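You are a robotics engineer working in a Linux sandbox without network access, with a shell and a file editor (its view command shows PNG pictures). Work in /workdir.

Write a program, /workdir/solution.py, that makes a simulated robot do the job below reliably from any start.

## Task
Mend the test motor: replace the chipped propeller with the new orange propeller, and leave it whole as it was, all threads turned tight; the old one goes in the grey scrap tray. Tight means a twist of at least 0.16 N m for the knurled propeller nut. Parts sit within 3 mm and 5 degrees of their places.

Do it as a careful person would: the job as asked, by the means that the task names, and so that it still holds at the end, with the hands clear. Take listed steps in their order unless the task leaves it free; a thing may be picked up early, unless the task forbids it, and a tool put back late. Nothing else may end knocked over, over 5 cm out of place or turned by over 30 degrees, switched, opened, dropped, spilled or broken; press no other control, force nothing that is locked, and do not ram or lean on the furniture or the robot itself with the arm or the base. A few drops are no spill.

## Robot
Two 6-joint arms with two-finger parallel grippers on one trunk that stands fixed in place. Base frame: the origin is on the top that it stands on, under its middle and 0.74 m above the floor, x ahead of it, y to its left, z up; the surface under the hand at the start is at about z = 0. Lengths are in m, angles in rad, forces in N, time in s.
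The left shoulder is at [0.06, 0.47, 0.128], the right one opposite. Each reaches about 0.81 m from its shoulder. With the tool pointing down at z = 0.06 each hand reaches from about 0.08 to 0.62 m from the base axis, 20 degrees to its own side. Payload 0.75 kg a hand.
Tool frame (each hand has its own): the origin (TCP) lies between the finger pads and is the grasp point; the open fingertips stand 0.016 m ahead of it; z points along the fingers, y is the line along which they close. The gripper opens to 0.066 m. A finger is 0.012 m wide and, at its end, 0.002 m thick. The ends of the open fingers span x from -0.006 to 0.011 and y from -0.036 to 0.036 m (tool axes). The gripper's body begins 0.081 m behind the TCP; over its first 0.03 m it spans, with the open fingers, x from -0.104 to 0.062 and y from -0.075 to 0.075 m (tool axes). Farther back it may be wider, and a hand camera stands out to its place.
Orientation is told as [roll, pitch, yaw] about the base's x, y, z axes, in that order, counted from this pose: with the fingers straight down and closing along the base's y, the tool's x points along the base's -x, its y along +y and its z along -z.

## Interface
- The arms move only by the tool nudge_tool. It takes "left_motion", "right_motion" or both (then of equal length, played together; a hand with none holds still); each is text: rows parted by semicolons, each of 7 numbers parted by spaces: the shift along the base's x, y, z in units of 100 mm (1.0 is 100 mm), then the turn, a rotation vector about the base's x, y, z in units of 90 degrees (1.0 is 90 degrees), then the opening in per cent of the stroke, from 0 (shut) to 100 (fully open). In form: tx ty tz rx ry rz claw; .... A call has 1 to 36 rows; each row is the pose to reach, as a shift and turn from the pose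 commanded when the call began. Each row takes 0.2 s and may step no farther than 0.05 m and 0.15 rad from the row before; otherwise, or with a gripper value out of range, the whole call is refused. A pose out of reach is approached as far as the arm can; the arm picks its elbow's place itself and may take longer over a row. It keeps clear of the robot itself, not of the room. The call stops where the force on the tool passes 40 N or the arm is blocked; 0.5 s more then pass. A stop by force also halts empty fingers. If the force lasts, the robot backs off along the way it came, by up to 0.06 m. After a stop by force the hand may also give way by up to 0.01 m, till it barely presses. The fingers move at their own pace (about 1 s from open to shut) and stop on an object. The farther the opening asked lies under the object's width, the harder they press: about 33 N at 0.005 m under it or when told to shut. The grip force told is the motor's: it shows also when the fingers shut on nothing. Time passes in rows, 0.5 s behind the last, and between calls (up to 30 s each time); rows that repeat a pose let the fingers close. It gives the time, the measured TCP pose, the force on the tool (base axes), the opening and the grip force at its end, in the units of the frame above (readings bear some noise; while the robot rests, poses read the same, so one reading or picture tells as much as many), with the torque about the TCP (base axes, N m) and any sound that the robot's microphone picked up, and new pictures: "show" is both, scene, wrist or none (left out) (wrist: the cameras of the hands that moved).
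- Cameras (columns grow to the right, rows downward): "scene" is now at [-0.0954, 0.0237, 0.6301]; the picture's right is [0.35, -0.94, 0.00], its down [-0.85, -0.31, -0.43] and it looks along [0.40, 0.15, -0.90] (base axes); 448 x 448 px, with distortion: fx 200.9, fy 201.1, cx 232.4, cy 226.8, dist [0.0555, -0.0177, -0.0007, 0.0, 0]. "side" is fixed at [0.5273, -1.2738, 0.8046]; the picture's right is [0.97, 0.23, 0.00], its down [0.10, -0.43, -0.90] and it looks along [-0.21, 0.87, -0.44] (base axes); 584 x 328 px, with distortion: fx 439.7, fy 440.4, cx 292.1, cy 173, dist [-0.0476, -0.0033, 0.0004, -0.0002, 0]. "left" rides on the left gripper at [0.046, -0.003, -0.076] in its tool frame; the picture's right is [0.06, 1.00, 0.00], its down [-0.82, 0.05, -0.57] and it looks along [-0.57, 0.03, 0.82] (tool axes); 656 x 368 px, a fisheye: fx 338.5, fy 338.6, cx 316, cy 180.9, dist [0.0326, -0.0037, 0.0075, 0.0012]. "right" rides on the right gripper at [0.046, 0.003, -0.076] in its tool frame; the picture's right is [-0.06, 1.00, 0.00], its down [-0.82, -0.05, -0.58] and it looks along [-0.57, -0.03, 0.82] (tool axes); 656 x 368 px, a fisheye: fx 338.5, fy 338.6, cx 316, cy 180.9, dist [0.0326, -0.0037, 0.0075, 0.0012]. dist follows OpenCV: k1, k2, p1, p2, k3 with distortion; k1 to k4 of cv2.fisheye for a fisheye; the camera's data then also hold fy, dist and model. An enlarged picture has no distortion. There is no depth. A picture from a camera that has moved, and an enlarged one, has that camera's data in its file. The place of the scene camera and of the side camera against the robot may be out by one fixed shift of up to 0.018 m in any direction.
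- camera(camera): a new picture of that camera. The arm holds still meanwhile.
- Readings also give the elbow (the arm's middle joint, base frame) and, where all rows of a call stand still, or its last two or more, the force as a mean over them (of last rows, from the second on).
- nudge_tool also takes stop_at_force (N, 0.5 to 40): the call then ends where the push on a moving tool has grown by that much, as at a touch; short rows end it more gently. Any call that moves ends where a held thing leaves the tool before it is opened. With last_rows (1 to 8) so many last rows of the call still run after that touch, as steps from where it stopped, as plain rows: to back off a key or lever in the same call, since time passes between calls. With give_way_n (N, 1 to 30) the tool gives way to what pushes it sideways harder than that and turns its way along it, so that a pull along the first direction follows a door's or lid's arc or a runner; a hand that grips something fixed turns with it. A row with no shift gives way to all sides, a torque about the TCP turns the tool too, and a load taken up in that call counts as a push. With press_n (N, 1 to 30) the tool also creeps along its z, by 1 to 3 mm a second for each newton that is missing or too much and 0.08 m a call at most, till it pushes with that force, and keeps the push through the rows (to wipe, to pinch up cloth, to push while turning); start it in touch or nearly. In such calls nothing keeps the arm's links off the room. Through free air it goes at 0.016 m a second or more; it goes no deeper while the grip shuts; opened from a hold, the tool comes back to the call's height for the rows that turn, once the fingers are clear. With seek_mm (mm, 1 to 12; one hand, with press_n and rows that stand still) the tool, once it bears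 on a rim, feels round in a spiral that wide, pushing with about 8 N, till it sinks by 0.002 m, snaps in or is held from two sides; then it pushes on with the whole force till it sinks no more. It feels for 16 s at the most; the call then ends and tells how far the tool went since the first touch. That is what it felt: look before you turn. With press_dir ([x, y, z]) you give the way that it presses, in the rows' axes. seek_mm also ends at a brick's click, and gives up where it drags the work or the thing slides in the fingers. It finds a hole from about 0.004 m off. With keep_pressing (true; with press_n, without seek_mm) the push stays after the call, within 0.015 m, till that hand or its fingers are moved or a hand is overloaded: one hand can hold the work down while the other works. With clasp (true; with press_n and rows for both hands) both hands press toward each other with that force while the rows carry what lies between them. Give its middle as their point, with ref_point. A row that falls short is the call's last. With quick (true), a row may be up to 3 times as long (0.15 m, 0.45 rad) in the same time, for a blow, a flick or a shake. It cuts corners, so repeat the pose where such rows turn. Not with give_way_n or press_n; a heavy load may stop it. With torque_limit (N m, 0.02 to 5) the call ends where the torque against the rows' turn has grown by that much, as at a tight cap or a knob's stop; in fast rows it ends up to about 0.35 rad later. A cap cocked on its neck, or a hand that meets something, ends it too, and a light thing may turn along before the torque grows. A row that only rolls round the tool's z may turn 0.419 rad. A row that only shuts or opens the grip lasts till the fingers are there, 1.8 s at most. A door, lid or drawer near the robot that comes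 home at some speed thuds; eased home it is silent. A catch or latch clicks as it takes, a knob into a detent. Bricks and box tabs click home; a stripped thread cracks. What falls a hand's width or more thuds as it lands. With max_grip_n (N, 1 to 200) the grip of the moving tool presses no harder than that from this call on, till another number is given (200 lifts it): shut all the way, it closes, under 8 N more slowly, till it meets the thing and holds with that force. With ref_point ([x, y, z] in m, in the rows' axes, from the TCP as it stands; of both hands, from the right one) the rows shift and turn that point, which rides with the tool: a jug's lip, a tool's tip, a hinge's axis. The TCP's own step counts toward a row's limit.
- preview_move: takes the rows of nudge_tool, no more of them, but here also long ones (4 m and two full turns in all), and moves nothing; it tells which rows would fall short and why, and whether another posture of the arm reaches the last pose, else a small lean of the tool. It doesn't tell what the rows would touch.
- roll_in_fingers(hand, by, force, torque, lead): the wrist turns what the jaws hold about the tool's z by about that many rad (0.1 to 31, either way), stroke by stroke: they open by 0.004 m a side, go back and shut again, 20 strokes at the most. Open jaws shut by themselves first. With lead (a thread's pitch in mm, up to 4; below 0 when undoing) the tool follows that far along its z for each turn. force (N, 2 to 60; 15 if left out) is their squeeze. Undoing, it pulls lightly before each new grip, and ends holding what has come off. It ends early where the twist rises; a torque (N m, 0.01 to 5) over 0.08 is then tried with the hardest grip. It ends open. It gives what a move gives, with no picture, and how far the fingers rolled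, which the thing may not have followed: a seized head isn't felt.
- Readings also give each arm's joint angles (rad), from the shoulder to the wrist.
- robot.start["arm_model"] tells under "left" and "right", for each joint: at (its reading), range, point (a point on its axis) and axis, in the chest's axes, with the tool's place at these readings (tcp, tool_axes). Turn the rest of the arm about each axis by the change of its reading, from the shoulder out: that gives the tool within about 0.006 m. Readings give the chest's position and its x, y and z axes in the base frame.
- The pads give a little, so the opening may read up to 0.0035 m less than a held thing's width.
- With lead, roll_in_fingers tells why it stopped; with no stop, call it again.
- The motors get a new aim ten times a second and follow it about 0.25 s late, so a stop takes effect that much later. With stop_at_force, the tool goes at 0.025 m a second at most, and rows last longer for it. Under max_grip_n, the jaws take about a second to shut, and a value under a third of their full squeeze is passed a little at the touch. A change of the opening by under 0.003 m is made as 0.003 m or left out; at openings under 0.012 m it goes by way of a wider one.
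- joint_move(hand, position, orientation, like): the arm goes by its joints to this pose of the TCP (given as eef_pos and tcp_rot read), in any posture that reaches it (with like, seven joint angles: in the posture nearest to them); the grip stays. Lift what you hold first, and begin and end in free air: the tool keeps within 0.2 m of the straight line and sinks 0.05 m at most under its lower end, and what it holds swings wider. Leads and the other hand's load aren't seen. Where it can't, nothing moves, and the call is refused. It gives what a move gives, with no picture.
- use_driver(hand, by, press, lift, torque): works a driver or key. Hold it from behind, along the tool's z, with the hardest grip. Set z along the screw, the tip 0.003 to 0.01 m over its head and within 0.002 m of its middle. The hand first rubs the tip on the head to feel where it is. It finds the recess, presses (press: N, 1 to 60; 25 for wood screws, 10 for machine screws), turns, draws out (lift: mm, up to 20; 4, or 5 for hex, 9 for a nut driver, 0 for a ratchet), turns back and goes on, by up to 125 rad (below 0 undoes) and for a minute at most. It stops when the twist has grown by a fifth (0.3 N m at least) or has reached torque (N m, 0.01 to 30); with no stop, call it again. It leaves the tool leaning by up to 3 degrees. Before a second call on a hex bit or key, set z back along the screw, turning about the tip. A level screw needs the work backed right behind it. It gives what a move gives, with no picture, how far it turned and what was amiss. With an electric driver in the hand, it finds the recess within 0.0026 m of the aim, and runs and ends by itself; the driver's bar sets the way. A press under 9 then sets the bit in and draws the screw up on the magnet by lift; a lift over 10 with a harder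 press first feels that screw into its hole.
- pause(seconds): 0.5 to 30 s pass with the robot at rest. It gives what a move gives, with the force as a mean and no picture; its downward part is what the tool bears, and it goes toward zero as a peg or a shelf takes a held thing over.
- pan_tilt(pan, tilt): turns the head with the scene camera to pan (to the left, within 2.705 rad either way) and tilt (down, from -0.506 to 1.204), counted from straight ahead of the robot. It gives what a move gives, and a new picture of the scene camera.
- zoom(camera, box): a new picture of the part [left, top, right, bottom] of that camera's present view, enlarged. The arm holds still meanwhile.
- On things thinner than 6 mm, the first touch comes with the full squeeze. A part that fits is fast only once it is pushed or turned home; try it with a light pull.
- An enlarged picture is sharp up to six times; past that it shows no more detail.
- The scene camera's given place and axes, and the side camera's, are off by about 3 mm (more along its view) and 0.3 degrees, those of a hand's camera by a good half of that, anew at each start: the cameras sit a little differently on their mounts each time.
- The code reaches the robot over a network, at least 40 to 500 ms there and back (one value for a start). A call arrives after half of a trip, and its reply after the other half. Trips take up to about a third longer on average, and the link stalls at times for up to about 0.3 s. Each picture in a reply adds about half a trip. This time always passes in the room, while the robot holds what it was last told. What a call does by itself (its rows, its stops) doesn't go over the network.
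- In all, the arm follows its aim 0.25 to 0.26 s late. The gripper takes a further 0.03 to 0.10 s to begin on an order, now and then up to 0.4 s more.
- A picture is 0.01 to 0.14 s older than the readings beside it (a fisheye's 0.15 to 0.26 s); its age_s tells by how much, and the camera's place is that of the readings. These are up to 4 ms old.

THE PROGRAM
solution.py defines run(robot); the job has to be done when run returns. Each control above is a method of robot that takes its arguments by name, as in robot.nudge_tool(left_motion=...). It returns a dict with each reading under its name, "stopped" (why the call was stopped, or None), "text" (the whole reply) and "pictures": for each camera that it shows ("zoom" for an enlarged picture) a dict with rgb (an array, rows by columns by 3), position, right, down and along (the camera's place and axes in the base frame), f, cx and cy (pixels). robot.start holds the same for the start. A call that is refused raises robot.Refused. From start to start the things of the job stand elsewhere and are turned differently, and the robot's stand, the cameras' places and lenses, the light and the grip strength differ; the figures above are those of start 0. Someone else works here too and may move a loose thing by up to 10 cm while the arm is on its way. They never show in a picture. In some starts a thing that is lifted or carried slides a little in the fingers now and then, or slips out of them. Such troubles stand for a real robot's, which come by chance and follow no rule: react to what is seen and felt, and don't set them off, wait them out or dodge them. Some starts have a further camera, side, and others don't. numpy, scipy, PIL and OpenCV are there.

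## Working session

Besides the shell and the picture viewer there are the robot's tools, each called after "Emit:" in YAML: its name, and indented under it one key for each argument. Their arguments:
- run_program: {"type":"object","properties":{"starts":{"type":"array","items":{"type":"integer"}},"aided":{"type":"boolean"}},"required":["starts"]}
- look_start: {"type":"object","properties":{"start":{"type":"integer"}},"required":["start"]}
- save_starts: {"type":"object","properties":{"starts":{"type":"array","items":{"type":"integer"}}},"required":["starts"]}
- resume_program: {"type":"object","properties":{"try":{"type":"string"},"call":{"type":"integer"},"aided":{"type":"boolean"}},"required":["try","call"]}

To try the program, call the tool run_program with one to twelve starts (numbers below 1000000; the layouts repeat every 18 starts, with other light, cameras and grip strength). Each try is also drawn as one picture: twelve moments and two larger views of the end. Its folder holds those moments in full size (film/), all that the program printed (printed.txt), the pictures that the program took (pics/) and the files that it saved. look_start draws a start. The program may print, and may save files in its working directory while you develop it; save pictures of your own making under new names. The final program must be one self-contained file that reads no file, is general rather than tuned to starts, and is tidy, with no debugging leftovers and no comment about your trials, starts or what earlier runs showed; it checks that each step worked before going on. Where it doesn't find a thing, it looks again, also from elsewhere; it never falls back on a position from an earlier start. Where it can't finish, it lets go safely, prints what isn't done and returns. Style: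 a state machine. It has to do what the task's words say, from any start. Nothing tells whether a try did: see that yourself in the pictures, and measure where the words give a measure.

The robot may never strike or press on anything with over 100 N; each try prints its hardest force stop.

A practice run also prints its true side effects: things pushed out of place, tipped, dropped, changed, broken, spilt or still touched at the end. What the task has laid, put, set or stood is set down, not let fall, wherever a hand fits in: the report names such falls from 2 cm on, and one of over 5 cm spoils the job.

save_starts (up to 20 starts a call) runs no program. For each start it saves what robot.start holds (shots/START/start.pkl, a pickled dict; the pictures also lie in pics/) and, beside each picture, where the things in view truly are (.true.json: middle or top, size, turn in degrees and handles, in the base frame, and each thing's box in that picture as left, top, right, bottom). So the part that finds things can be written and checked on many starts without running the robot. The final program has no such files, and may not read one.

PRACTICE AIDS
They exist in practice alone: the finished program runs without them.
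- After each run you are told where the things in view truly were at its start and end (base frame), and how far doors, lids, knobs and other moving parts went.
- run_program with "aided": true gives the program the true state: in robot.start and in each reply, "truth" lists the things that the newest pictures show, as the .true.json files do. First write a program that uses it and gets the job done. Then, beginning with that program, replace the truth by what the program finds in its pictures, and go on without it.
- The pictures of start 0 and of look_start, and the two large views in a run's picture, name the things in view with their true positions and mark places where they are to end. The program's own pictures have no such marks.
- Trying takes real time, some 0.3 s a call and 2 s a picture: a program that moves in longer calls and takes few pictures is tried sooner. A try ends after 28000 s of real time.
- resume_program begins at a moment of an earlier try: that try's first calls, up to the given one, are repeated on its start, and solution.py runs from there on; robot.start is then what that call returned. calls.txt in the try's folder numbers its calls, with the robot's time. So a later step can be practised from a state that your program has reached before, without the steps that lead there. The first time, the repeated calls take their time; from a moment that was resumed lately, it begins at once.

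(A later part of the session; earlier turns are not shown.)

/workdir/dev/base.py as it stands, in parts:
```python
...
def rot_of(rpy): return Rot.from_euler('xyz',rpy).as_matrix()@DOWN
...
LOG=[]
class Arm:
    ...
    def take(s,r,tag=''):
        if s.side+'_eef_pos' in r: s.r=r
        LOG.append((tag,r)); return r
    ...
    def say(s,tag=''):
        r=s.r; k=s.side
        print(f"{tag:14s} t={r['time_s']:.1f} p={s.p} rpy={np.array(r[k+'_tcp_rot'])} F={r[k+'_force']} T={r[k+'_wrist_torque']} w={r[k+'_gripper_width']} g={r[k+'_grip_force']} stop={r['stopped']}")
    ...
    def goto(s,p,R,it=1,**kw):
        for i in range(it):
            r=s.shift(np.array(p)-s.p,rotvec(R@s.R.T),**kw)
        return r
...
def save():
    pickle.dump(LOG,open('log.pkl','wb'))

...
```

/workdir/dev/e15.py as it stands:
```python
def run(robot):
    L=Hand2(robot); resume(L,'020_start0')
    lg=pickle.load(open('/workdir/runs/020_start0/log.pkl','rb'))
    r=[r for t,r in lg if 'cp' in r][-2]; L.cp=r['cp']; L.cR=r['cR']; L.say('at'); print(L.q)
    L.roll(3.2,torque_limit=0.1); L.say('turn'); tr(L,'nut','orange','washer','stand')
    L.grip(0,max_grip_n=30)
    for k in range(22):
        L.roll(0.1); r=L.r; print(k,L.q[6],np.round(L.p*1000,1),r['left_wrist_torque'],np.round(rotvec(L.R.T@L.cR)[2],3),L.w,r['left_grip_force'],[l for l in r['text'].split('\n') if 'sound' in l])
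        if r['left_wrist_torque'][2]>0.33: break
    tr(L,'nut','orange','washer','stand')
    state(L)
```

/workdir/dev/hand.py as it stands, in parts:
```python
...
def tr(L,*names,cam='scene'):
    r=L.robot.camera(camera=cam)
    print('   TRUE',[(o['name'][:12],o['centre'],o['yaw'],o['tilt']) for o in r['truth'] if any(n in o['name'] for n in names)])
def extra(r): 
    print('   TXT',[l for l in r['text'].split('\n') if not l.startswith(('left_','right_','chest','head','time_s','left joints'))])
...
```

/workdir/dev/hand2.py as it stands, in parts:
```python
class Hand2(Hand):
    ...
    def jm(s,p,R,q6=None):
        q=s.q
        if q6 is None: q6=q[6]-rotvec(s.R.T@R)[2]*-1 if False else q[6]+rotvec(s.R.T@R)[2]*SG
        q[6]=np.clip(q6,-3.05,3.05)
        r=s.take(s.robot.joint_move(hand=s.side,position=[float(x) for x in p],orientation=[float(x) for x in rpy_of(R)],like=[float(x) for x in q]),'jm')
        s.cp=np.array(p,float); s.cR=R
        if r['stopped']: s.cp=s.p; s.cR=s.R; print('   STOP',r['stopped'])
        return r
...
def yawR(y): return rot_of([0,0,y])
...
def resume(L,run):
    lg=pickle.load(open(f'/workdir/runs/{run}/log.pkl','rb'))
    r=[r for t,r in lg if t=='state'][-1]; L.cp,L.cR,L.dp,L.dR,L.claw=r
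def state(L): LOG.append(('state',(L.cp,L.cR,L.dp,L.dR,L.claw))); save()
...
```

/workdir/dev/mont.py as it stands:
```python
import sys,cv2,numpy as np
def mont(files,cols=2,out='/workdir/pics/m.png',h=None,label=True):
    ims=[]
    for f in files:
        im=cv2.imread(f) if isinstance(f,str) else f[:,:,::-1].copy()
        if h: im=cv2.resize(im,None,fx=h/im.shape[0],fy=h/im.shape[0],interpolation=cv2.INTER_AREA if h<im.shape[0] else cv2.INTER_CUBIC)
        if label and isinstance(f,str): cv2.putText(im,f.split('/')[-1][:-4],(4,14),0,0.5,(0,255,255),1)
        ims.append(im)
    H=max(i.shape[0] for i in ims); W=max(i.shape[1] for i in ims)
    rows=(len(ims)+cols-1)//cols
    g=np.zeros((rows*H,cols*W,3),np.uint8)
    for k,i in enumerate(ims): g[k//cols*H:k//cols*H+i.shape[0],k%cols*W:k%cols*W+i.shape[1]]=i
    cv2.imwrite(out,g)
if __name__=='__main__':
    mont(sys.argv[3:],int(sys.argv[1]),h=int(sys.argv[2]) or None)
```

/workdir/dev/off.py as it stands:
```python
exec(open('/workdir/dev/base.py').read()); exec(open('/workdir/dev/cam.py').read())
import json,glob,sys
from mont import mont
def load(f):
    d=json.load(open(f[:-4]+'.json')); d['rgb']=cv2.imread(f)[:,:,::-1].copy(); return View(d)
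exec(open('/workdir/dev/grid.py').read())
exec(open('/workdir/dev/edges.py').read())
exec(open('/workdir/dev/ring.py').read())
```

Emit:
resume_program:
  try: "020_start0"
  call: 505
  aided: true

```text
start 0: the program crashed; ended at 759 s after 0 calls; force stops 0; side effects: ms nut is still touched; picture: runs/021_start0/film.png
truly, at the start (base frame, m): motor test stand middle [0.325, 0.084, 0.061], turned -130.0 degrees; orange propeller middle [0.293, 0.359, 0.006], turned -160.0 degrees; white spinner cone middle [0.325, 0.084, 0.115], turned -130.0 degrees; chipped propeller middle [0.331, 0.092, 0.083], turned -130.0 degrees; scrap top [0.219, -0.121, 0.004], turned -94.0 degrees; grey scrap tray middle [0.219, -0.121, 0.011], turned -94.0 degrees; yellow supply lead middle [0.266, -0.25, 0.003]; leaflet middle [0.573, 0.118, 0.133], turned -95.0 degrees; yellow plug middle [0.305, -0.29, 0.006], turned -90.0 degrees; white plug middle [0.325, -0.343, 0.006], turned -90.0 degrees
truly, at the end (base frame, m): motor test stand middle [0.321, 0.089, 0.061], turned -130.0 degrees; orange propeller middle [0.32, 0.089, 0.083], turned 50.0 degrees; thick washer middle [0.321, 0.088, 0.093], turned 66.0 degrees; knurled propeller nut middle [0.321, 0.089, 0.105], turned 164.0 degrees; white spinner cone middle [0.396, 0.246, 0.024], turned -58.0 degrees; chipped propeller middle [0.228, -0.119, 0.01], turned 173.0 degrees; scrap top [0.218, -0.113, 0.004], turned -94.0 degrees; leaflet middle [0.573, 0.118, 0.133], turned -95.0 degrees; grey scrap tray middle [0.218, -0.113, 0.011], turned -94.0 degrees; white lead middle [0.229, -0.395, 0.002]; white plug middle [0.325, -0.343, 0.006], turned -90.0 degrees; yellow plug middle [0.305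, -0.29, 0.006], turned -90.0 degrees; yellow supply lead middle [0.266, -0.25, 0.003]; white plug middle [0.325, -0.447, 0.006], turned -90.0 degrees; red plug middle [0.328, -0.493, 0.006], turned -90.0 degrees; purple hard-case pack middle [0.422, -0.625, 0.028], turned -90.0 degrees
Traceback (most recent call last):
  File "solution.py", line 400, in run
    r=[r for t,r in lg if 'cp' in r][-2]; L.cp=r['cp']; L.cR=r['cR']; L.say('at'); print(L.q)
                          ^^^^^^^^^
ValueError: The truth value of an array with more than one element is ambiguous. Use a.any() or a.all()
```

```bash
cd /workdir/dev; sed -i "s/if 'cp' in r\]/if t!='state' and 'cp' in r]/" e15.py; cat base.py cam.py grid.py edges.py ring.py hand.py hand2.py e15.py > ../solution.py
```

```text
(no output)
```

Emit:
resume_program:
  try: "020_start0"
  call: 505
  aided: true

```text
start 0: the program ran to its end; ended at 780 s after 21 calls; force stops 0; side effects: ms nut is still touched; picture: runs/022_start0/film.png
truly, at the start (base frame, m): motor test stand middle [0.325, 0.084, 0.061], turned -130.0 degrees; orange propeller middle [0.293, 0.359, 0.006], turned -160.0 degrees; white spinner cone middle [0.325, 0.084, 0.115], turned -130.0 degrees; chipped propeller middle [0.331, 0.092, 0.083], turned -130.0 degrees; scrap top [0.219, -0.121, 0.004], turned -94.0 degrees; grey scrap tray middle [0.219, -0.121, 0.011], turned -94.0 degrees; yellow supply lead middle [0.266, -0.25, 0.003]; leaflet middle [0.573, 0.118, 0.133], turned -95.0 degrees; yellow plug middle [0.305, -0.29, 0.006], turned -90.0 degrees; white plug middle [0.325, -0.343, 0.006], turned -90.0 degrees
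truly, at the end (base frame, m): motor test stand middle [0.321, 0.089, 0.061], turned -130.0 degrees; orange propeller middle [0.32, 0.089, 0.083], turned 50.0 degrees; thick washer middle [0.321, 0.088, 0.093], turned 66.0 degrees; knurled propeller nut middle [0.321, 0.089, 0.104], turned -95.0 degrees; white spinner cone middle [0.396, 0.246, 0.024], turned -58.0 degrees; chipped propeller middle [0.228, -0.119, 0.01], turned 173.0 degrees; scrap top [0.218, -0.113, 0.004], turned -94.0 degrees; leaflet middle [0.573, 0.118, 0.133], turned -95.0 degrees; grey scrap tray middle [0.218, -0.113, 0.011], turned -94.0 degrees; white lead middle [0.229, -0.395, 0.002]; white plug middle [0.325, -0.343, 0.006], turned -90.0 degrees; yellow plug middle [0.305, -0.29, 0.006], turned -90.0 degrees; yellow supply lead middle [0.266, -0.25, 0.003]; white plug middle [0.325, -0.447, 0.006], turned -90.0 degrees; red plug middle [0.328, -0.493, 0.006], turned -90.0 degrees; purple hard-case pack middle [0.422, -0.625, 0.028], turned -90.0 degrees
at             t=758.6 p=[0.3211 0.0815 0.1071] rpy=[-0.054 -0.005  1.777] F=[-2.8, 0.2, -0.3] T=[0.02, -0.07, -0.02] w=0.0252 g=12.1 stop=None
[ 1.002  0.41   0.     1.407 -0.054  1.312  2.791]
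turn           t=761.0 p=[0.3209 0.0819 0.1067] rpy=[ 0.053  0.01  -1.403] F=[-0.9, -1.2, 0.3] T=[0.2, 0.18, 0.04] w=0.0252 g=12.4 stop=None
   TRUE [('motor test s', [0.321, 0.089, 0.061], -130.0, 0), ('orange prope', [0.32, 0.089, 0.083], 50.0, 0), ('thick washer', [0.321, 0.088, 0.093], 66.0, 0), ('knurled prop', [0.321, 0.089, 0.105], -18.0, 0)]
0 -0.497 [321.   81.9 106.7] [0.11, -0.14, 0.08] 0.004 0.0248 32.0 []
1 -0.604 [321.   82.  106.7] [-0.08, -0.35, 0.05] -0.002 0.0248 32.0 []
2 -0.7 [321.   81.9 106.6] [-0.09, -0.36, 0.06] 0.0 0.0248 31.6 []
3 -0.801 [321.   81.9 106.6] [-0.14, -0.34, 0.03] 0.0 0.0248 31.9 []
4 -0.899 [321.1  81.9 106.6] [-0.18, -0.37, 0.04] 0.003 0.0248 31.4 []
5 -1.0 [321.1  81.9 106.6] [-0.1, -0.23, 0.06] 0.002 0.0248 32.0 []
6 -1.101 [321.1  81.9 106.6] [0.13, -0.09, 0.05] 0.001 0.0248 31.5 []
7 -1.204 [321.1  81.9 106.6] [-0.13, -0.24, 0.02] -0.002 0.0248 31.9 []
8 -1.302 [321.   82.  106.7] [-0.03, -0.15, 0.0] 0.0 0.0248 32.0 []
9 -1.398 [321.1  81.9 106.7] [0.17, -0.03, 0.07] 0.003 0.0248 31.2 []
10 -1.494 [321.1  81.9 106.7] [-0.03, -0.08, 0.13] 0.007 0.0248 31.4 []
11 -1.592 [321.1  81.9 106.7] [0.21, 0.0, 0.21] 0.011 0.0248 31.5 []
12 -1.684 [321.1  81.9 106.6] [0.1, -0.09, 0.23] 0.018 0.0248 32.0 []
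13 -1.785 [321.8  82.2 106.5] [0.23, 0.11, 0.26] 0.017 0.0248 32.0 []
14 -1.899 [323.   82.3 106.5] [0.25, 0.23, 0.15] 0.007 0.0244 30.5 []
15 -1.991 [324.3  82.4 106.3] [0.19, 0.18, 0.32] 0.015 0.0243 30.1 []
16 -2.086 [324.5  82.3 106.3] [0.18, 0.16, 0.36] 0.022 0.0243 30.2 []
   TRUE [('motor test s', [0.321, 0.089, 0.061], -130.0, 0), ('orange prope', [0.32, 0.089, 0.083], 50.0, 0), ('thick washer', [0.321, 0.088, 0.093], 66.0, 0), ('knurled prop', [0.321, 0.089, 0.104], -95.0, 0)]
```

```bash
cd /workdir/dev; cat > e16.py <<'EOF'
def run(robot):
    L=Hand2(robot); resume(L,'020_start0')
    L.say('at'); print(L.q)
    for k in range(2):
        r=L.take(robot.roll_in_fingers(hand='left',by=3.0,force=20,lead=1.25,torque=0.24)); L.say('roll'); extra(r); print(L.q)
        tr(L,'nut','orange','washer','stand')
    state(L)
EOF
cat base.py cam.py grid.py edges.py ring.py hand.py hand2.py e16.py > ../solution.py
```

```text
(no output)
```

Emit:
resume_program:
  try: "022_start0"
  call: 507
  aided: true

```text
start 0: the program ran to its end; ended at 874 s after 4 calls; force stops 0; side effects: none; picture: runs/023_start0/film.png
truly, at the start (base frame, m): motor test stand middle [0.325, 0.084, 0.061], turned -130.0 degrees; orange propeller middle [0.293, 0.359, 0.006], turned -160.0 degrees; white spinner cone middle [0.325, 0.084, 0.115], turned -130.0 degrees; chipped propeller middle [0.331, 0.092, 0.083], turned -130.0 degrees; scrap top [0.219, -0.121, 0.004], turned -94.0 degrees; grey scrap tray middle [0.219, -0.121, 0.011], turned -94.0 degrees; yellow supply lead middle [0.266, -0.25, 0.003]; leaflet middle [0.573, 0.118, 0.133], turned -95.0 degrees; yellow plug middle [0.305, -0.29, 0.006], turned -90.0 degrees; white plug middle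 [0.325, -0.343, 0.006], turned -90.0 degrees
truly, at the end (base frame, m): motor test stand middle [0.316, 0.088, 0.061], turned -134.0 degrees; orange propeller middle [0.317, 0.088, 0.083], turned -121.0 degrees; thick washer middle [0.316, 0.088, 0.093], turned -84.0 degrees; knurled propeller nut middle [0.316, 0.088, 0.104], turned -96.0 degrees; white spinner cone middle [0.396, 0.246, 0.024], turned -58.0 degrees; chipped propeller middle [0.228, -0.119, 0.01], turned 173.0 degrees; scrap top [0.218, -0.113, 0.004], turned -94.0 degrees; grey scrap tray middle [0.218, -0.113, 0.011], turned -94.0 degrees; leaflet middle [0.573, 0.118, 0.133], turned -95.0 degrees; white lead middle [0.229, -0.395, 0.002]; white plug middle [0.325, -0.343, 0.006], turned -90.0 degrees; yellow plug middle [0.305, -0.29, 0.006], turned -90.0 degrees; yellow supply lead middle [0.266, -0.25, 0.003]; white plug middle [0.325, -0.447, 0.006], turned -90.0 degrees; red plug middle [0.328, -0.493, 0.006], turned -90.0 degrees; purple hard-case pack middle [0.422, -0.625, 0.028], turned -90.0 degrees
at             t=761.2 p=[0.3209 0.0819 0.1067] rpy=[ 0.052  0.01  -1.409] F=[-1.8, -1.1, 0.3] T=[0.1, 0.16, 0.05] w=0.0252 g=12.3 stop=None
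[ 1.002  0.41   0.     1.407 -0.056  1.314 -0.394]
roll           t=835.4 p=[0.3201 0.0773 0.0989] rpy=[ 0.042  0.049 -1.826] F=[0.4, -1.3, 1.8] T=[0.19, 0.19, 0.01] w=0.0658 g=0.0 stop=None
   TXT ['stops so far: 2, the hardest at 47 N', 'fingers rolled: 3.002', 'strokes: 5']
[ 1.014  0.44   0.     1.388 -0.066  1.319 -0.798]
   TRUE [('motor test s', [0.316, 0.089, 0.061], -134.0, 0), ('orange prope', [0.316, 0.089, 0.083], 53.0, 0), ('thick washer', [0.316, 0.089, 0.093], 68.0, 0), ('knurled prop', [0.316, 0.089, 0.104], -96.0, 0)]
roll           t=873.8 p=[0.3178 0.0808 0.0994] rpy=[-0.015  0.054 -2.747] F=[-4.1, 7.9, -1.8] T=[-0.25, -0.09, 0.03] w=0.0658 g=0.0 stop=None
   TXT ['stops so far: 2, the hardest at 47 N', 'fingers rolled: 3.002', 'strokes: 3']
[ 1.011  0.426  0.     1.408 -0.059  1.314 -1.723]
   TRUE [('motor test s', [0.316, 0.088, 0.061], -134.0, 0), ('orange prope', [0.317, 0.088, 0.083], -121.0, 0), ('thick washer', [0.316, 0.088, 0.093], -84.0, 0), ('knurled prop', [0.316, 0.088, 0.104], -96.0, 0)]
```

```bash
cd /workdir/runs; ls 010_start0/pics/*.png; cut -c1-150 010_start0/printed.txt | tail -22 | sed 's/  */ /g'; cd 010_start0/pics; python3 /workdir/dev/mont.py 3 368 $(ls *left.png *zoom.png | tail -7) ../../011_start0/pics/086_left.png ../../019_start0/pics/345_zoom.png
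```

```text
010_start0/pics/000_left.png
010_start0/pics/000_right.png
010_start0/pics/000_scene.png
010_start0/pics/000_side.png
010_start0/pics/002_left.png
010_start0/pics/006_left.png
010_start0/pics/017_left.png
010_start0/pics/042_left.png
010_start0/pics/045_left.png
010_start0/pics/046_zoom.png
010_start0/pics/062_left.png
010_start0/pics/063_scene.png
010_start0/pics/064_zoom.png
left_eef_pos: [0.3233, 0.0754, 0.1446]
left_tcp_rot: [0.04, 0.047, -2.334]
left_force: [1.2, -2.7, -4.8]
left_wrist_torque: [-0.22, -0.18, -0.01]
left_gripper_width: 0.0381
left_grip_force: 12.5
left_joint angles: [1.005, 0.398, 0.0, 1.299, -0.056, 1.419, -1.321]
left_elbow: [0.152, 0.3248, 0.3811]
right_eef_pos: [0.2506, -0.3518, 0.2865]
right_tcp_rot: [0.012, 0.001, -0.007]
right_force: [0.8, 0.2, -0.3]
right_wrist_torque: [0.01, 0.01, 0.0]
right_gripper_width: 0.066
right_grip_force: 0.1
right_joint angles: [0.545, -0.428, 0.0, 1.796, 0.012, 1.77, 0.552]
right_elbow: [-0.0001, -0.506, 0.4261]
left joints allow a turn about the tool's z of: [1.745, -4.363]
chest position: [-0.0002, -0.0001, 0.1279]
chest axes: [[1.0, 0.0, 0.0], [0.0, 1.0, 0.0], [0.0, 0.0, 1.0]]
head pan, tilt: [0.353, 1.127]
 fix fix [18.4 3.9 3.1] [-0.56 3.51 3.8 ] 196 0.98 3.9 tcp [0.3417 0.0793 0.1477] rpy [ 0.1 -0.1 -130. ]
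[{'name': 'motor test stand', 'centre': [0.325, 0.084, 0.061], 'size': [0.13, 0.13, 0.122], 'yaw': -130.0, 'tilt': 0, 'foot_top_z': [0.0, 0.122]}, {'n
```

View /workdir/pics/m.png

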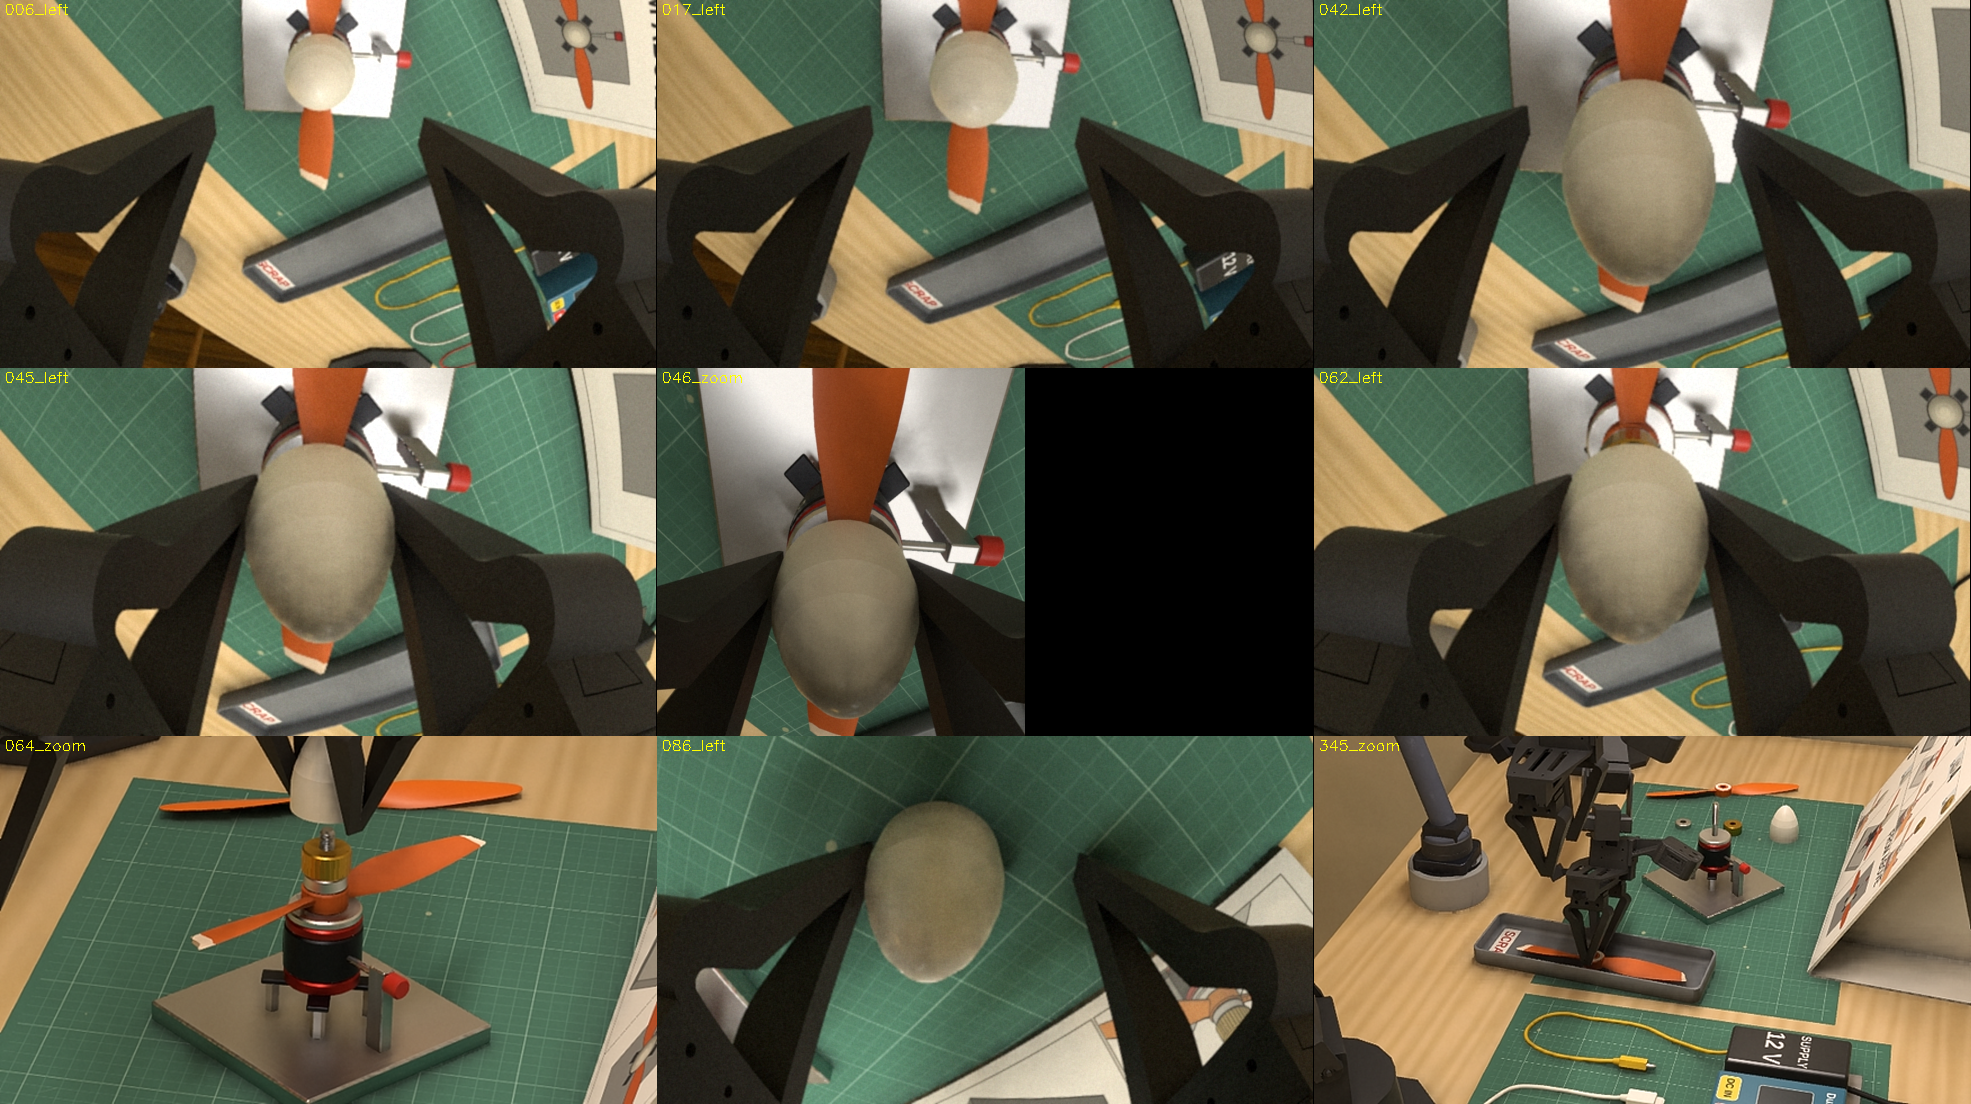

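```bash
cd /workdir/dev; sed -i "s/        s.cp=np.array(p,float); s.cR=R$/        s.cp=np.array(p,float); s.cR=R; r['cp']=s.cp; r['cR']=R/" hand2.py; cat > e17.py <<'EOF'
def run(robot):
    L=Hand2(robot); L.cR=rot_of([0,0,0]); LOG.append(('model',robot.start['arm_model']['left']))
    Rr=Arm(robot,'right'); Rr.goto([0.25,-0.35,0.28],rot_of([0,0,0]))
    R=yawR(-1.0)
    for P in ([0.33,0.09,0.19],[0.44,0.08,0.19],[0.22,0.30,0.08]):
        L.jm(np.array(P)+[0,0,0.02],R); L.jm(P,R)
        for ax,st,n in ((2,0.004,10),(0,0.002,6),(1,0.002,6)):
            for sg in (1,-1):
                for i in range(n):
                    d=np.zeros(3); d[ax]=st*sg; L.jm(L.cp+d,R)
        for i in range(3): L.jm(L.cp,R)
        L.jm(L.cp+[0,0,0.15-L.cp[2]+0.08],R)
    save()
EOF
cat base.py cam.py grid.py edges.py ring.py hand.py hand2.py e17.py > ../solution.py
```

```text
(no output)
```

Emit:
run_program:
  starts: [0,22,45]
  aided: true

```text
start 0: the program crashed; ended at 54 s after 52 calls; force stops 0; side effects: none; picture: runs/024_start0/film.png
truly, at the start (base frame, m): motor test stand middle [0.325, 0.084, 0.061], turned -130.0 degrees; orange propeller middle [0.293, 0.359, 0.006], turned -160.0 degrees; white spinner cone middle [0.325, 0.084, 0.115], turned -130.0 degrees; chipped propeller middle [0.331, 0.092, 0.083], turned -130.0 degrees; scrap top [0.219, -0.121, 0.004], turned -94.0 degrees; grey scrap tray middle [0.219, -0.121, 0.011], turned -94.0 degrees; yellow supply lead middle [0.266, -0.25, 0.003]; leaflet middle [0.573, 0.118, 0.133], turned -95.0 degrees; yellow plug middle [0.305, -0.29, 0.006], turned -90.0 degrees; white plug middle [0.325, -0.343, 0.006], turned -90.0 degrees
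truly, at the end (base frame, m): motor test stand middle [0.325, 0.084, 0.061], turned -130.0 degrees; orange propeller middle [0.293, 0.359, 0.006], turned -160.0 degrees; white spinner cone middle [0.325, 0.084, 0.115], turned -130.0 degrees; chipped propeller middle [0.331, 0.092, 0.083], turned -130.0 degrees; scrap top [0.219, -0.121, 0.004], turned -94.0 degrees; leaflet middle [0.573, 0.118, 0.133], turned -95.0 degrees; white lead middle [0.229, -0.395, 0.002]; white plug middle [0.325, -0.343, 0.006], turned -90.0 degrees; yellow plug middle [0.305, -0.29, 0.006], turned -90.0 degrees; yellow supply lead middle [0.266, -0.25, 0.003]; white plug middle [0.325, -0.447, 0.006], turned -90.0 degrees; red plug middle [0.328, -0.493, 0.006], turned -90.0 degrees; grey scrap tray middle [0.219, -0.121, 0.011], turned -94.0 degrees; purple hard-case pack middle [0.422, -0.625, 0.028], turned -90.0 degrees
Traceback (most recent call last):
  File "solution.py", line 402, in run
    L.jm(np.array(P)+[0,0,0.02],R); L.jm(P,R)
    ~~~~^^^^^^^^^^^^^^^^^^^^^^^^^^
  File "solution.py", line 336, in jm
    r=s.take(s.robot.joint_move(hand=s.side,position=[float(x) for x in p],orientation=[float(x) for x in rpy_of(R)],like=[float(x) for x in q]),'jm')
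             ~~~~~~~~~~~~~~~~~~^^^^^^^^^^^^^^^^^^^^^^^^^^^^^^^^^^^^^^^^^^^^^^^^^^^^^^^^^^^^^^^^^^^^^^^^^^^^^^^^^^^^^^^^^^^^^^^^^^^^^^^^^^^^^^^^^
Refused: it found no way there; nothing moved

start 22: the program crashed; ended at 46 s after 52 calls; force stops 0; side effects: none; picture: runs/024_start22/film.png
truly, at the start (base frame, m): motor test stand middle [0.431, 0.086, 0.061], turned -88.0 degrees; orange propeller middle [0.457, 0.284, 0.006], turned -99.0 degrees; white spinner cone middle [0.431, 0.086, 0.115], turned -88.0 degrees; chipped propeller middle [0.431, 0.096, 0.083], turned -88.0 degrees; scrap top [0.287, -0.06, 0.004], turned -97.0 degrees; grey scrap tray middle [0.287, -0.06, 0.011], turned -97.0 degrees; yellow supply lead middle [0.316, -0.25, 0.003]; yellow plug middle [0.355, -0.29, 0.006], turned -90.0 degrees; white plug middle [0.375, -0.343, 0.006], turned -90.0 degrees; leaflet middle [0.636, -0.004, 0.133], turned -87.0 degrees; white lead middle [0.279, -0.395, 0.002]
truly, at the end (base frame, m): motor test stand middle [0.431, 0.086, 0.061], turned -88.0 degrees; orange propeller middle [0.457, 0.284, 0.006], turned -99.0 degrees; white spinner cone middle [0.431, 0.086, 0.115], turned -88.0 degrees; chipped propeller middle [0.431, 0.096, 0.083], turned -88.0 degrees; scrap top [0.287, -0.06, 0.004], turned -97.0 degrees; grey scrap tray middle [0.287, -0.06, 0.011], turned -97.0 degrees; white lead middle [0.279, -0.395, 0.002]; white plug middle [0.375, -0.343, 0.006], turned -90.0 degrees; yellow plug middle [0.355, -0.29, 0.006], turned -90.0 degrees; yellow supply lead middle [0.316, -0.25, 0.003]; white plug middle [0.375, -0.447, 0.006], turned -90.0 degrees; red plug middle [0.378, -0.493, 0.006],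 turned -90.0 degrees; leaflet middle [0.636, -0.004, 0.133], turned -87.0 degrees; purple hard-case pack middle [0.472, -0.625, 0.028], turned -90.0 degrees
Traceback (most recent call last):
  File "solution.py", line 402, in run
    L.jm(np.array(P)+[0,0,0.02],R); L.jm(P,R)
    ~~~~^^^^^^^^^^^^^^^^^^^^^^^^^^
  File "solution.py", line 336, in jm
    r=s.take(s.robot.joint_move(hand=s.side,position=[float(x) for x in p],orientation=[float(x) for x in rpy_of(R)],like=[float(x) for x in q]),'jm')
             ~~~~~~~~~~~~~~~~~~^^^^^^^^^^^^^^^^^^^^^^^^^^^^^^^^^^^^^^^^^^^^^^^^^^^^^^^^^^^^^^^^^^^^^^^^^^^^^^^^^^^^^^^^^^^^^^^^^^^^^^^^^^^^^^^^^
Refused: it found no way there; nothing moved

start 45: the program crashed; ended at 48 s after 52 calls; force stops 0; side effects: none; picture: runs/024_start45/film.png
truly, at the start (base frame, m): motor test stand middle [0.444, 0.047, 0.061], turned -98.0 degrees; orange propeller middle [0.198, 0.113, 0.006], turned 167.0 degrees; white spinner cone middle [0.444, 0.047, 0.115], turned -98.0 degrees; chipped propeller middle [0.446, 0.056, 0.083], turned -98.0 degrees; scrap top [0.294, -0.122, 0.004], turned -88.0 degrees; grey scrap tray middle [0.294, -0.122, 0.011], turned -88.0 degrees; yellow supply lead middle [0.316, -0.25, 0.003]; yellow plug middle [0.355, -0.29, 0.006], turned -90.0 degrees; white plug middle [0.375, -0.343, 0.006], turned -90.0 degrees; leaflet middle [0.653, 0.069, 0.133], turned -90.0 degrees; white lead middle [0.279, -0.395, 0.002]; white plug middle [0.375, -0.447, 0.006], turned -90.0 degrees
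truly, at the end (base frame, m): motor test stand middle [0.444, 0.047, 0.061], turned -98.0 degrees; orange propeller middle [0.198, 0.113, 0.006], turned 167.0 degrees; white spinner cone middle [0.444, 0.047, 0.115], turned -98.0 degrees; chipped propeller middle [0.446, 0.056, 0.083], turned -98.0 degrees; scrap top [0.294, -0.122, 0.004], turned -88.0 degrees; white lead middle [0.279, -0.395, 0.002]; grey scrap tray middle [0.294, -0.122, 0.011], turned -88.0 degrees; yellow plug middle [0.355, -0.29, 0.006], turned -90.0 degrees; yellow supply lead middle [0.316, -0.25, 0.003]; white plug middle [0.375, -0.343, 0.006], turned -90.0 degrees; white plug middle [0.375, -0.447, 0.006], turned -90.0 degrees; red plug middle [0.378, -0.493, 0.006], turned -90.0 degrees; leaflet middle [0.653, 0.069, 0.133], turned -90.0 degrees; purple hard-case pack middle [0.472, -0.625, 0.028], turned -90.0 degrees
Traceback (most recent call last):
  File "solution.py", line 402, in run
    L.jm(np.array(P)+[0,0,0.02],R); L.jm(P,R)
    ~~~~^^^^^^^^^^^^^^^^^^^^^^^^^^
  File "solution.py", line 336, in jm
    r=s.take(s.robot.joint_move(hand=s.side,position=[float(x) for x in p],orientation=[float(x) for x in rpy_of(R)],like=[float(x) for x in q]),'jm')
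             ~~~~~~~~~~~~~~~~~~^^^^^^^^^^^^^^^^^^^^^^^^^^^^^^^^^^^^^^^^^^^^^^^^^^^^^^^^^^^^^^^^^^^^^^^^^^^^^^^^^^^^^^^^^^^^^^^^^^^^^^^^^^^^^^^^^
Refused: it found no way there; nothing moved
```

```bash
cd /workdir/dev; cat > a8.py <<'EOF'
exec(open('off.py').read())
for n in range(18):
    s=pickle.load(open(f'/workdir/shots/{n}/start.pkl','rb')); m=s['arm_model']['left']
    T={}
    for f in glob.glob(f'/workdir/shots/{n}/pics/*.true.json'):
        for o in json.load(open(f))['things']: T[o['name']]=o
    if n==0:
        for k in m: print(k,np.round(np.array(m[k]),4).tolist())
    P=np.array(m['point']); 
    l1=np.linalg.norm(P[3]-P[1]); l2=np.linalg.norm(P[5]-P[3]); l3=np.linalg.norm(np.array(m['tcp'])-P[5])
    sh=np.array([0.06,0.47]); c=np.array(T['motor test stand']['centre'][:2]); d=np.linalg.norm(c-sh)
    zmax=math.sqrt((l1+l2)**2-d*d)+0.128-l3
    D=math.hypot(d,0.148+l3-0.128); el=math.acos(min(1,(D*D-l1*l1-l2*l2)/2/l1/l2))
    tr=T['grey scrap tray']; pr=T['orange propeller']; lf=T['leaflet']
    print(n,np.round([l1,l2,l3],4),'stand',c,T['motor test stand']['yaw'],'d',round(d,3),'zmax',round(zmax,3),'elbow',round(el,2),'| tray',tr['centre'][:2],tr['yaw'],round(np.linalg.norm(np.array(tr['centre'][:2])-sh),3),'| prop',pr['centre'][:2],pr['yaw'],round(np.linalg.norm(np.array(pr['centre'][:2])-sh),3),'| leaf',lf['centre'][:2],lf['yaw'])
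EOF
python3 a8.py
```

```text
at [0.6411, -0.1649, 0.0, 1.5753, 0.0024, 1.7376, 0.6397]
range [[-3.0543, 3.0543], [-1.8151, 1.2217], [0.0, 0.0], [0.0349, 3.1067], [-3.0543, 3.0543], [-1.8326, 2.1991], [-3.0543, 3.0543]]
point [[0.06, 0.47, -0.048], [0.06, 0.47, 0.0], [0.06, 0.47, 0.0], [0.0676, 0.4643, 0.3057], [0.2258, 0.3462, 0.3377], [0.3049, 0.2872, 0.3536], [0.3042, 0.2874, 0.2489]]
axis [[0.0, 0.0, -1.0], [0.5981, 0.8014, 0.0], [0.0, 0.0, 0.0], [0.5981, 0.8014, 0.0], [-0.7912, 0.5904, -0.1597], [0.5984, 0.8012, -0.0025], [0.0068, -0.002, 1.0]]Traceback (most recent call last):
    return bound(*args, **kwds)
numpy._core._exceptions._UFuncOutputCastingError: Cannot cast ufunc 'multiply' output from dtype('float64') to dtype('bool') with casting rule 'same_kind'

During handling of the above exception, another exception occurred:

Traceback (most recent call last):
  File "/workdir/dev/a8.py", line 8, in <module>
    for k in m: print(k,np.round(np.array(m[k]),4).tolist())
                        ~~~~~~~~^^^^^^^^^^^^^^^^^^
numpy._core._exceptions._UFuncOutputCastingError: Cannot cast ufunc 'multiply' output from dtype('float64') to dtype('bool') with casting rule 'same_kind'
```

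```bash
cd /workdir/dev; sed -i "s/for k in m: print(k,np.round(np.array(m\[k\]),4).tolist())/print({k:m[k] for k in m if k not in ('at','range','point','axis')})/" a8.py; python3 a8.py
```

```text
{'slides': [False, False, False, False, False, False, False], 'tcp': [0.3037, 0.2876, 0.1539], 'tool_axes': [[-1.0, 0.0011, 0.006], [0.0011, 1.0, 0.0019], [-0.006, 0.002, -1.0]]}
0 [0.3058 0.3    0.1997] stand [0.325 0.084] -130.0 d 0.468 zmax 0.313 elbow 1.1 | tray [0.219, -0.121] -94.0 0.612 | prop [0.293, 0.359] -160.0 0.258 | leaf [0.573, 0.118] -95.0Traceback (most recent call last):
  File "/workdir/dev/a8.py", line 14, in <module>
    tr=T['grey scrap tray']; pr=T['orange propeller']; lf=T['leaflet']
       ~^^^^^^^^^^^^^^^^^^^
KeyError: 'grey scrap tray'
```

```bash
cd /workdir/dev; sed -i "s/tr=T\['grey scrap tray'\]/tr=T.get('grey scrap tray',dict(centre=[0,0],yaw=None))/" a8.py; python3 a8.py | tail -18 | sed 's/\[0.3058 0.3    0.1997\]//'
```

```text
{'slides': [False, False, False, False, False, False, False], 'tcp': [0.3037, 0.2876, 0.1539], 'tool_axes': [[-1.0, 0.0011, 0.006], [0.0011, 1.0, 0.0019], [-0.006, 0.002, -1.0]]}
0  stand [0.325 0.084] -130.0 d 0.468 zmax 0.313 elbow 1.1 | tray [0.219, -0.121] -94.0 0.612 | prop [0.293, 0.359] -160.0 0.258 | leaf [0.573, 0.118] -95.0Traceback (most recent call last):
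  File "/workdir/dev/a8.py", line 14, in <module>
    tr=T.get('grey scrap tray',dict(centre=[0,0],yaw=None)); pr=T['orange propeller']; lf=T['leaflet']
                                                                                          ~^^^^^^^^^^^
KeyError: 'leaflet'
```

```bash
cd /workdir/dev; sed -i "s/lf=T\['leaflet'\]/lf=T.get('leaflet',dict(centre=[0,0],yaw=None))/; s/pr=T\['orange propeller'\]/pr=T.get('orange propeller',dict(centre=[0,0],yaw=None))/" a8.py; python3 a8.py | tail -18 | sed 's/\[0.3058 0.3    0.1997\]//'
```

```text
0  stand [0.325 0.084] -130.0 d 0.468 zmax 0.313 elbow 1.1 | tray [0.219, -0.121] -94.0 0.612 | prop [0.293, 0.359] -160.0 0.258 | leaf [0.573, 0.118] -95.0
1 [0.3059 0.3    0.1997] stand [0.273 0.125] -114.0 d 0.405 zmax 0.379 elbow 1.41 | tray [0, 0] None 0.474 | prop [0.361, 0.307] -30.0 0.342 | leaf [0, 0] None
2 [0.3059 0.3    0.1998] stand [0.376 0.106] -44.0 d 0.482 zmax 0.295 elbow 1.01 | tray [0.215, -0.078] -105.0 0.569 | prop [0.288, 0.234] 177.0 0.328 | leaf [0.593, 0.125] -91.0
3 [0.3059 0.3    0.1997] stand [0.255 0.153] -86.0 d 0.372 zmax 0.406 elbow 1.55 | tray [0, 0] None 0.474 | prop [0.361, 0.317] 153.0 0.338 | leaf [0, 0] None
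4 [0.3059 0.3    0.1997] stand [0.431 0.086] -88.0 d 0.534 zmax 0.215 elbow 0.62 | tray [0.287, -0.06] -97.0 0.577 | prop [0.457, 0.284] -99.0 0.438 | leaf [0.636, -0.004] -87.0
5 [0.3059 0.3    0.1998] stand [0.388 0.048] -82.0 d 0.534 zmax 0.214 elbow 0.61 | tray [0.194, -0.119] -84.0 0.604 | prop [0.255, 0.214] 178.0 0.322 | leaf [0.597, 0.072] -92.0
6 [0.3059 0.3001 0.1997] stand [0.289 0.057] -107.0 d 0.472 zmax 0.308 elbow 1.07 | tray [0.272, -0.092] -94.0 0.601 | prop [0.254, 0.212] 178.0 0.323 | leaf [0.629, 0.175] -85.0
7 [0.3059 0.3    0.1998] stand [0.315 0.146] -25.0 d 0.412 zmax 0.372 elbow 1.38 | tray [0, 0] None 0.474 | prop [0.296, 0.281] -6.0 0.302 | leaf [0, 0] None
8 [0.3059 0.3001 0.1997] stand [0.369 0.073] -64.0 d 0.503 zmax 0.266 elbow 0.87 | tray [0.245, -0.111] -83.0 0.61 | prop [0.24, 0.244] -21.0 0.289 | leaf [0.632, 0.106] -88.0
9 [0.3059 0.3    0.1997] stand [0.444 0.046] -98.0 d 0.572 zmax 0.128 elbow 0.0 | tray [0.294, -0.122] -88.0 0.637 | prop [0.198, 0.113] 167.0 0.383 | leaf [0.653, 0.069] -90.0
10 [0.3059 0.3    0.1997] stand [0.344 0.117] -66.0 d 0.453 zmax 0.331 elbow 1.18 | tray [0.23, -0.069] -72.0 0.565 | prop [0.254, 0.319] -39.0 0.246 | leaf [0.566, 0.057] -88.0
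11 [0.3059 0.3001 0.1998] stand [0.344 0.16 ] -71.0 d 0.42 zmax 0.365 elbow 1.34 | tray [0, 0] None 0.474 | prop [0.367, 0.332] -1.0 0.337 | leaf [0.623, 0.198] -91.0
12 [0.3059 0.2999 0.1997] stand [0.375 0.141] -92.0 d 0.455 zmax 0.328 elbow 1.17 | tray [0.229, -0.085] -66.0 0.58 | prop [0.365, 0.355] -48.0 0.326 | leaf [0.629, 0.012] -86.0
13 [0.3059 0.3    0.1998] stand [0.326 0.129] -97.0 d 0.432 zmax 0.352 elbow 1.28 | tray [0.277, -0.07] -73.0 0.582 | prop [0.274, 0.304] 30.0 0.271 | leaf [0.618, 0.117] -87.0
14 [0.3059 0.2999 0.1997] stand [0.411 0.073] -110.0 d 0.53 zmax 0.222 elbow 0.65 | tray [0.285, -0.098] -77.0 0.611 | prop [0.337, 0.238] -176.0 0.361 | leaf [0.624, -0.004] -88.0
15 [0.3059 0.3    0.1997] stand [0.382 0.099] -67.0 d 0.491 zmax 0.283 elbow 0.96 | tray [0.263, -0.123] -76.0 0.627 | prop [0.33, 0.285] 151.0 0.327 | leaf [0.618, 0.097] -86.0
16 [0.3059 0.3    0.1998] stand [0.348 0.085] -90.0 d 0.481 zmax 0.297 elbow 1.02 | tray [0.265, -0.099] -92.0 0.605 | prop [0.346, 0.27] 148.0 0.349 | leaf [0.612, 0.149] -93.0
17 [0.3059 0.3    0.1998] stand [0.265 0.255] -146.0 d 0.297 zmax 0.456 elbow 1.83 | tray [0, 0] None 0.474 | prop [0.412, 0.281] 99.0 0.4 | leaf [0, 0] None
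```

```bash
cd /workdir/dev; sed -i "s/for P in (\[0.33,0.09,0.19\],\[0.44,0.08,0.19\],\[0.22,0.30,0.08\]):/for P in ([0.33,0.09,0.19],[0.28,-0.02,0.12],[0.2,0.42,0.06]):/; s/L.jm(L.cp+\[0,0,0.15-L.cp\[2\]+0.08\],R)/L.jm(L.cp*[1,1,0]+[0,0,0.19],R)/; s/L.jm(np.array(P)+\[0,0,0.02\],R); L.jm(P,R)/L.jm([*P[:2],0.2],R); L.jm(P,R)/" e17.py; cat base.py cam.py grid.py edges.py ring.py hand.py hand2.py e17.py > ../solution.py
```

```text
(no output)
```

Emit:
run_program:
  starts: [22,45]
  aided: true

```text
start 22: the program crashed; ended at 91 s after 103 calls; force stops 0; side effects: none; picture: runs/025_start22/film.png
truly, at the start (base frame, m): motor test stand middle [0.431, 0.086, 0.061], turned -88.0 degrees; orange propeller middle [0.457, 0.284, 0.006], turned -99.0 degrees; white spinner cone middle [0.431, 0.086, 0.115], turned -88.0 degrees; chipped propeller middle [0.431, 0.096, 0.083], turned -88.0 degrees; scrap top [0.287, -0.06, 0.004], turned -97.0 degrees; grey scrap tray middle [0.287, -0.06, 0.011], turned -97.0 degrees; yellow supply lead middle [0.316, -0.25, 0.003]; yellow plug middle [0.355, -0.29, 0.006], turned -90.0 degrees; white plug middle [0.375, -0.343, 0.006], turned -90.0 degrees; leaflet middle [0.636, -0.004, 0.133], turned -87.0 degrees; white lead middle [0.279, -0.395, 0.002]
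truly, at the end (base frame, m): motor test stand middle [0.431, 0.086, 0.061], turned -88.0 degrees; orange propeller middle [0.457, 0.284, 0.006], turned -99.0 degrees; white spinner cone middle [0.431, 0.086, 0.115], turned -88.0 degrees; chipped propeller middle [0.431, 0.096, 0.083], turned -88.0 degrees; scrap top [0.287, -0.06, 0.004], turned -97.0 degrees; white lead middle [0.279, -0.395, 0.002]; white plug middle [0.375, -0.343, 0.006], turned -90.0 degrees; yellow plug middle [0.355, -0.29, 0.006], turned -90.0 degrees; yellow supply lead middle [0.316, -0.25, 0.003]; white plug middle [0.375, -0.447, 0.006], turned -90.0 degrees; red plug middle [0.378, -0.493, 0.006], turned -90.0 degrees; grey scrap tray middle [0.287, -0.06, 0.011], turned -97.0 degrees; purple hard-case pack middle [0.472, -0.625, 0.028], turned -90.0 degrees
Traceback (most recent call last):
  File "solution.py", line 402, in run
    L.jm([*P[:2],0.2],R); L.jm(P,R)
                          ~~~~^^^^^
  File "solution.py", line 336, in jm
    r=s.take(s.robot.joint_move(hand=s.side,position=[float(x) for x in p],orientation=[float(x) for x in rpy_of(R)],like=[float(x) for x in q]),'jm')
             ~~~~~~~~~~~~~~~~~~^^^^^^^^^^^^^^^^^^^^^^^^^^^^^^^^^^^^^^^^^^^^^^^^^^^^^^^^^^^^^^^^^^^^^^^^^^^^^^^^^^^^^^^^^^^^^^^^^^^^^^^^^^^^^^^^^
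Refused: it found no way there; nothing moved

start 45: the program crashed; ended at 96 s after 103 calls; force stops 0; side effects: none; picture: runs/025_start45/film.png
truly, at the start (base frame, m): motor test stand middle [0.444, 0.047, 0.061], turned -98.0 degrees; orange propeller middle [0.198, 0.113, 0.006], turned 167.0 degrees; white spinner cone middle [0.444, 0.047, 0.115], turned -98.0 degrees; chipped propeller middle [0.446, 0.056, 0.083], turned -98.0 degrees; scrap top [0.294, -0.122, 0.004], turned -88.0 degrees; grey scrap tray middle [0.294, -0.122, 0.011], turned -88.0 degrees; yellow supply lead middle [0.316, -0.25, 0.003]; yellow plug middle [0.355, -0.29, 0.006], turned -90.0 degrees; white plug middle [0.375, -0.343, 0.006], turned -90.0 degrees; leaflet middle [0.653, 0.069, 0.133], turned -90.0 degrees; white lead middle [0.279, -0.395, 0.002]; white plug middle [0.375, -0.447, 0.006], turned -90.0 degrees
truly, at the end (base frame, m): motor test stand middle [0.444, 0.047, 0.061], turned -98.0 degrees; orange propeller middle [0.198, 0.113, 0.006], turned 167.0 degrees; white spinner cone middle [0.444, 0.047, 0.115], turned -98.0 degrees; chipped propeller middle [0.446, 0.056, 0.083], turned -98.0 degrees; scrap top [0.294, -0.122, 0.004], turned -88.0 degrees; white lead middle [0.279, -0.395, 0.002]; yellow plug middle [0.355, -0.29, 0.006], turned -90.0 degrees; yellow supply lead middle [0.316, -0.25, 0.003]; white plug middle [0.375, -0.343, 0.006], turned -90.0 degrees; white plug middle [0.375, -0.447, 0.006], turned -90.0 degrees; red plug middle [0.378, -0.493, 0.006], turned -90.0 degrees; grey scrap tray middle [0.294, -0.122, 0.011], turned -88.0 degrees; purple hard-case pack middle [0.472, -0.625, 0.028], turned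 -90.0 degrees
   STOP stopped (left hand): the arm was blocked; the commanded pose is now the measured one
Traceback (most recent call last):
  File "solution.py", line 402, in run
    L.jm([*P[:2],0.2],R); L.jm(P,R)
                          ~~~~^^^^^
  File "solution.py", line 336, in jm
    r=s.take(s.robot.joint_move(hand=s.side,position=[float(x) for x in p],orientation=[float(x) for x in rpy_of(R)],like=[float(x) for x in q]),'jm')
             ~~~~~~~~~~~~~~~~~~^^^^^^^^^^^^^^^^^^^^^^^^^^^^^^^^^^^^^^^^^^^^^^^^^^^^^^^^^^^^^^^^^^^^^^^^^^^^^^^^^^^^^^^^^^^^^^^^^^^^^^^^^^^^^^^^^
Refused: it found no way there; nothing moved
```

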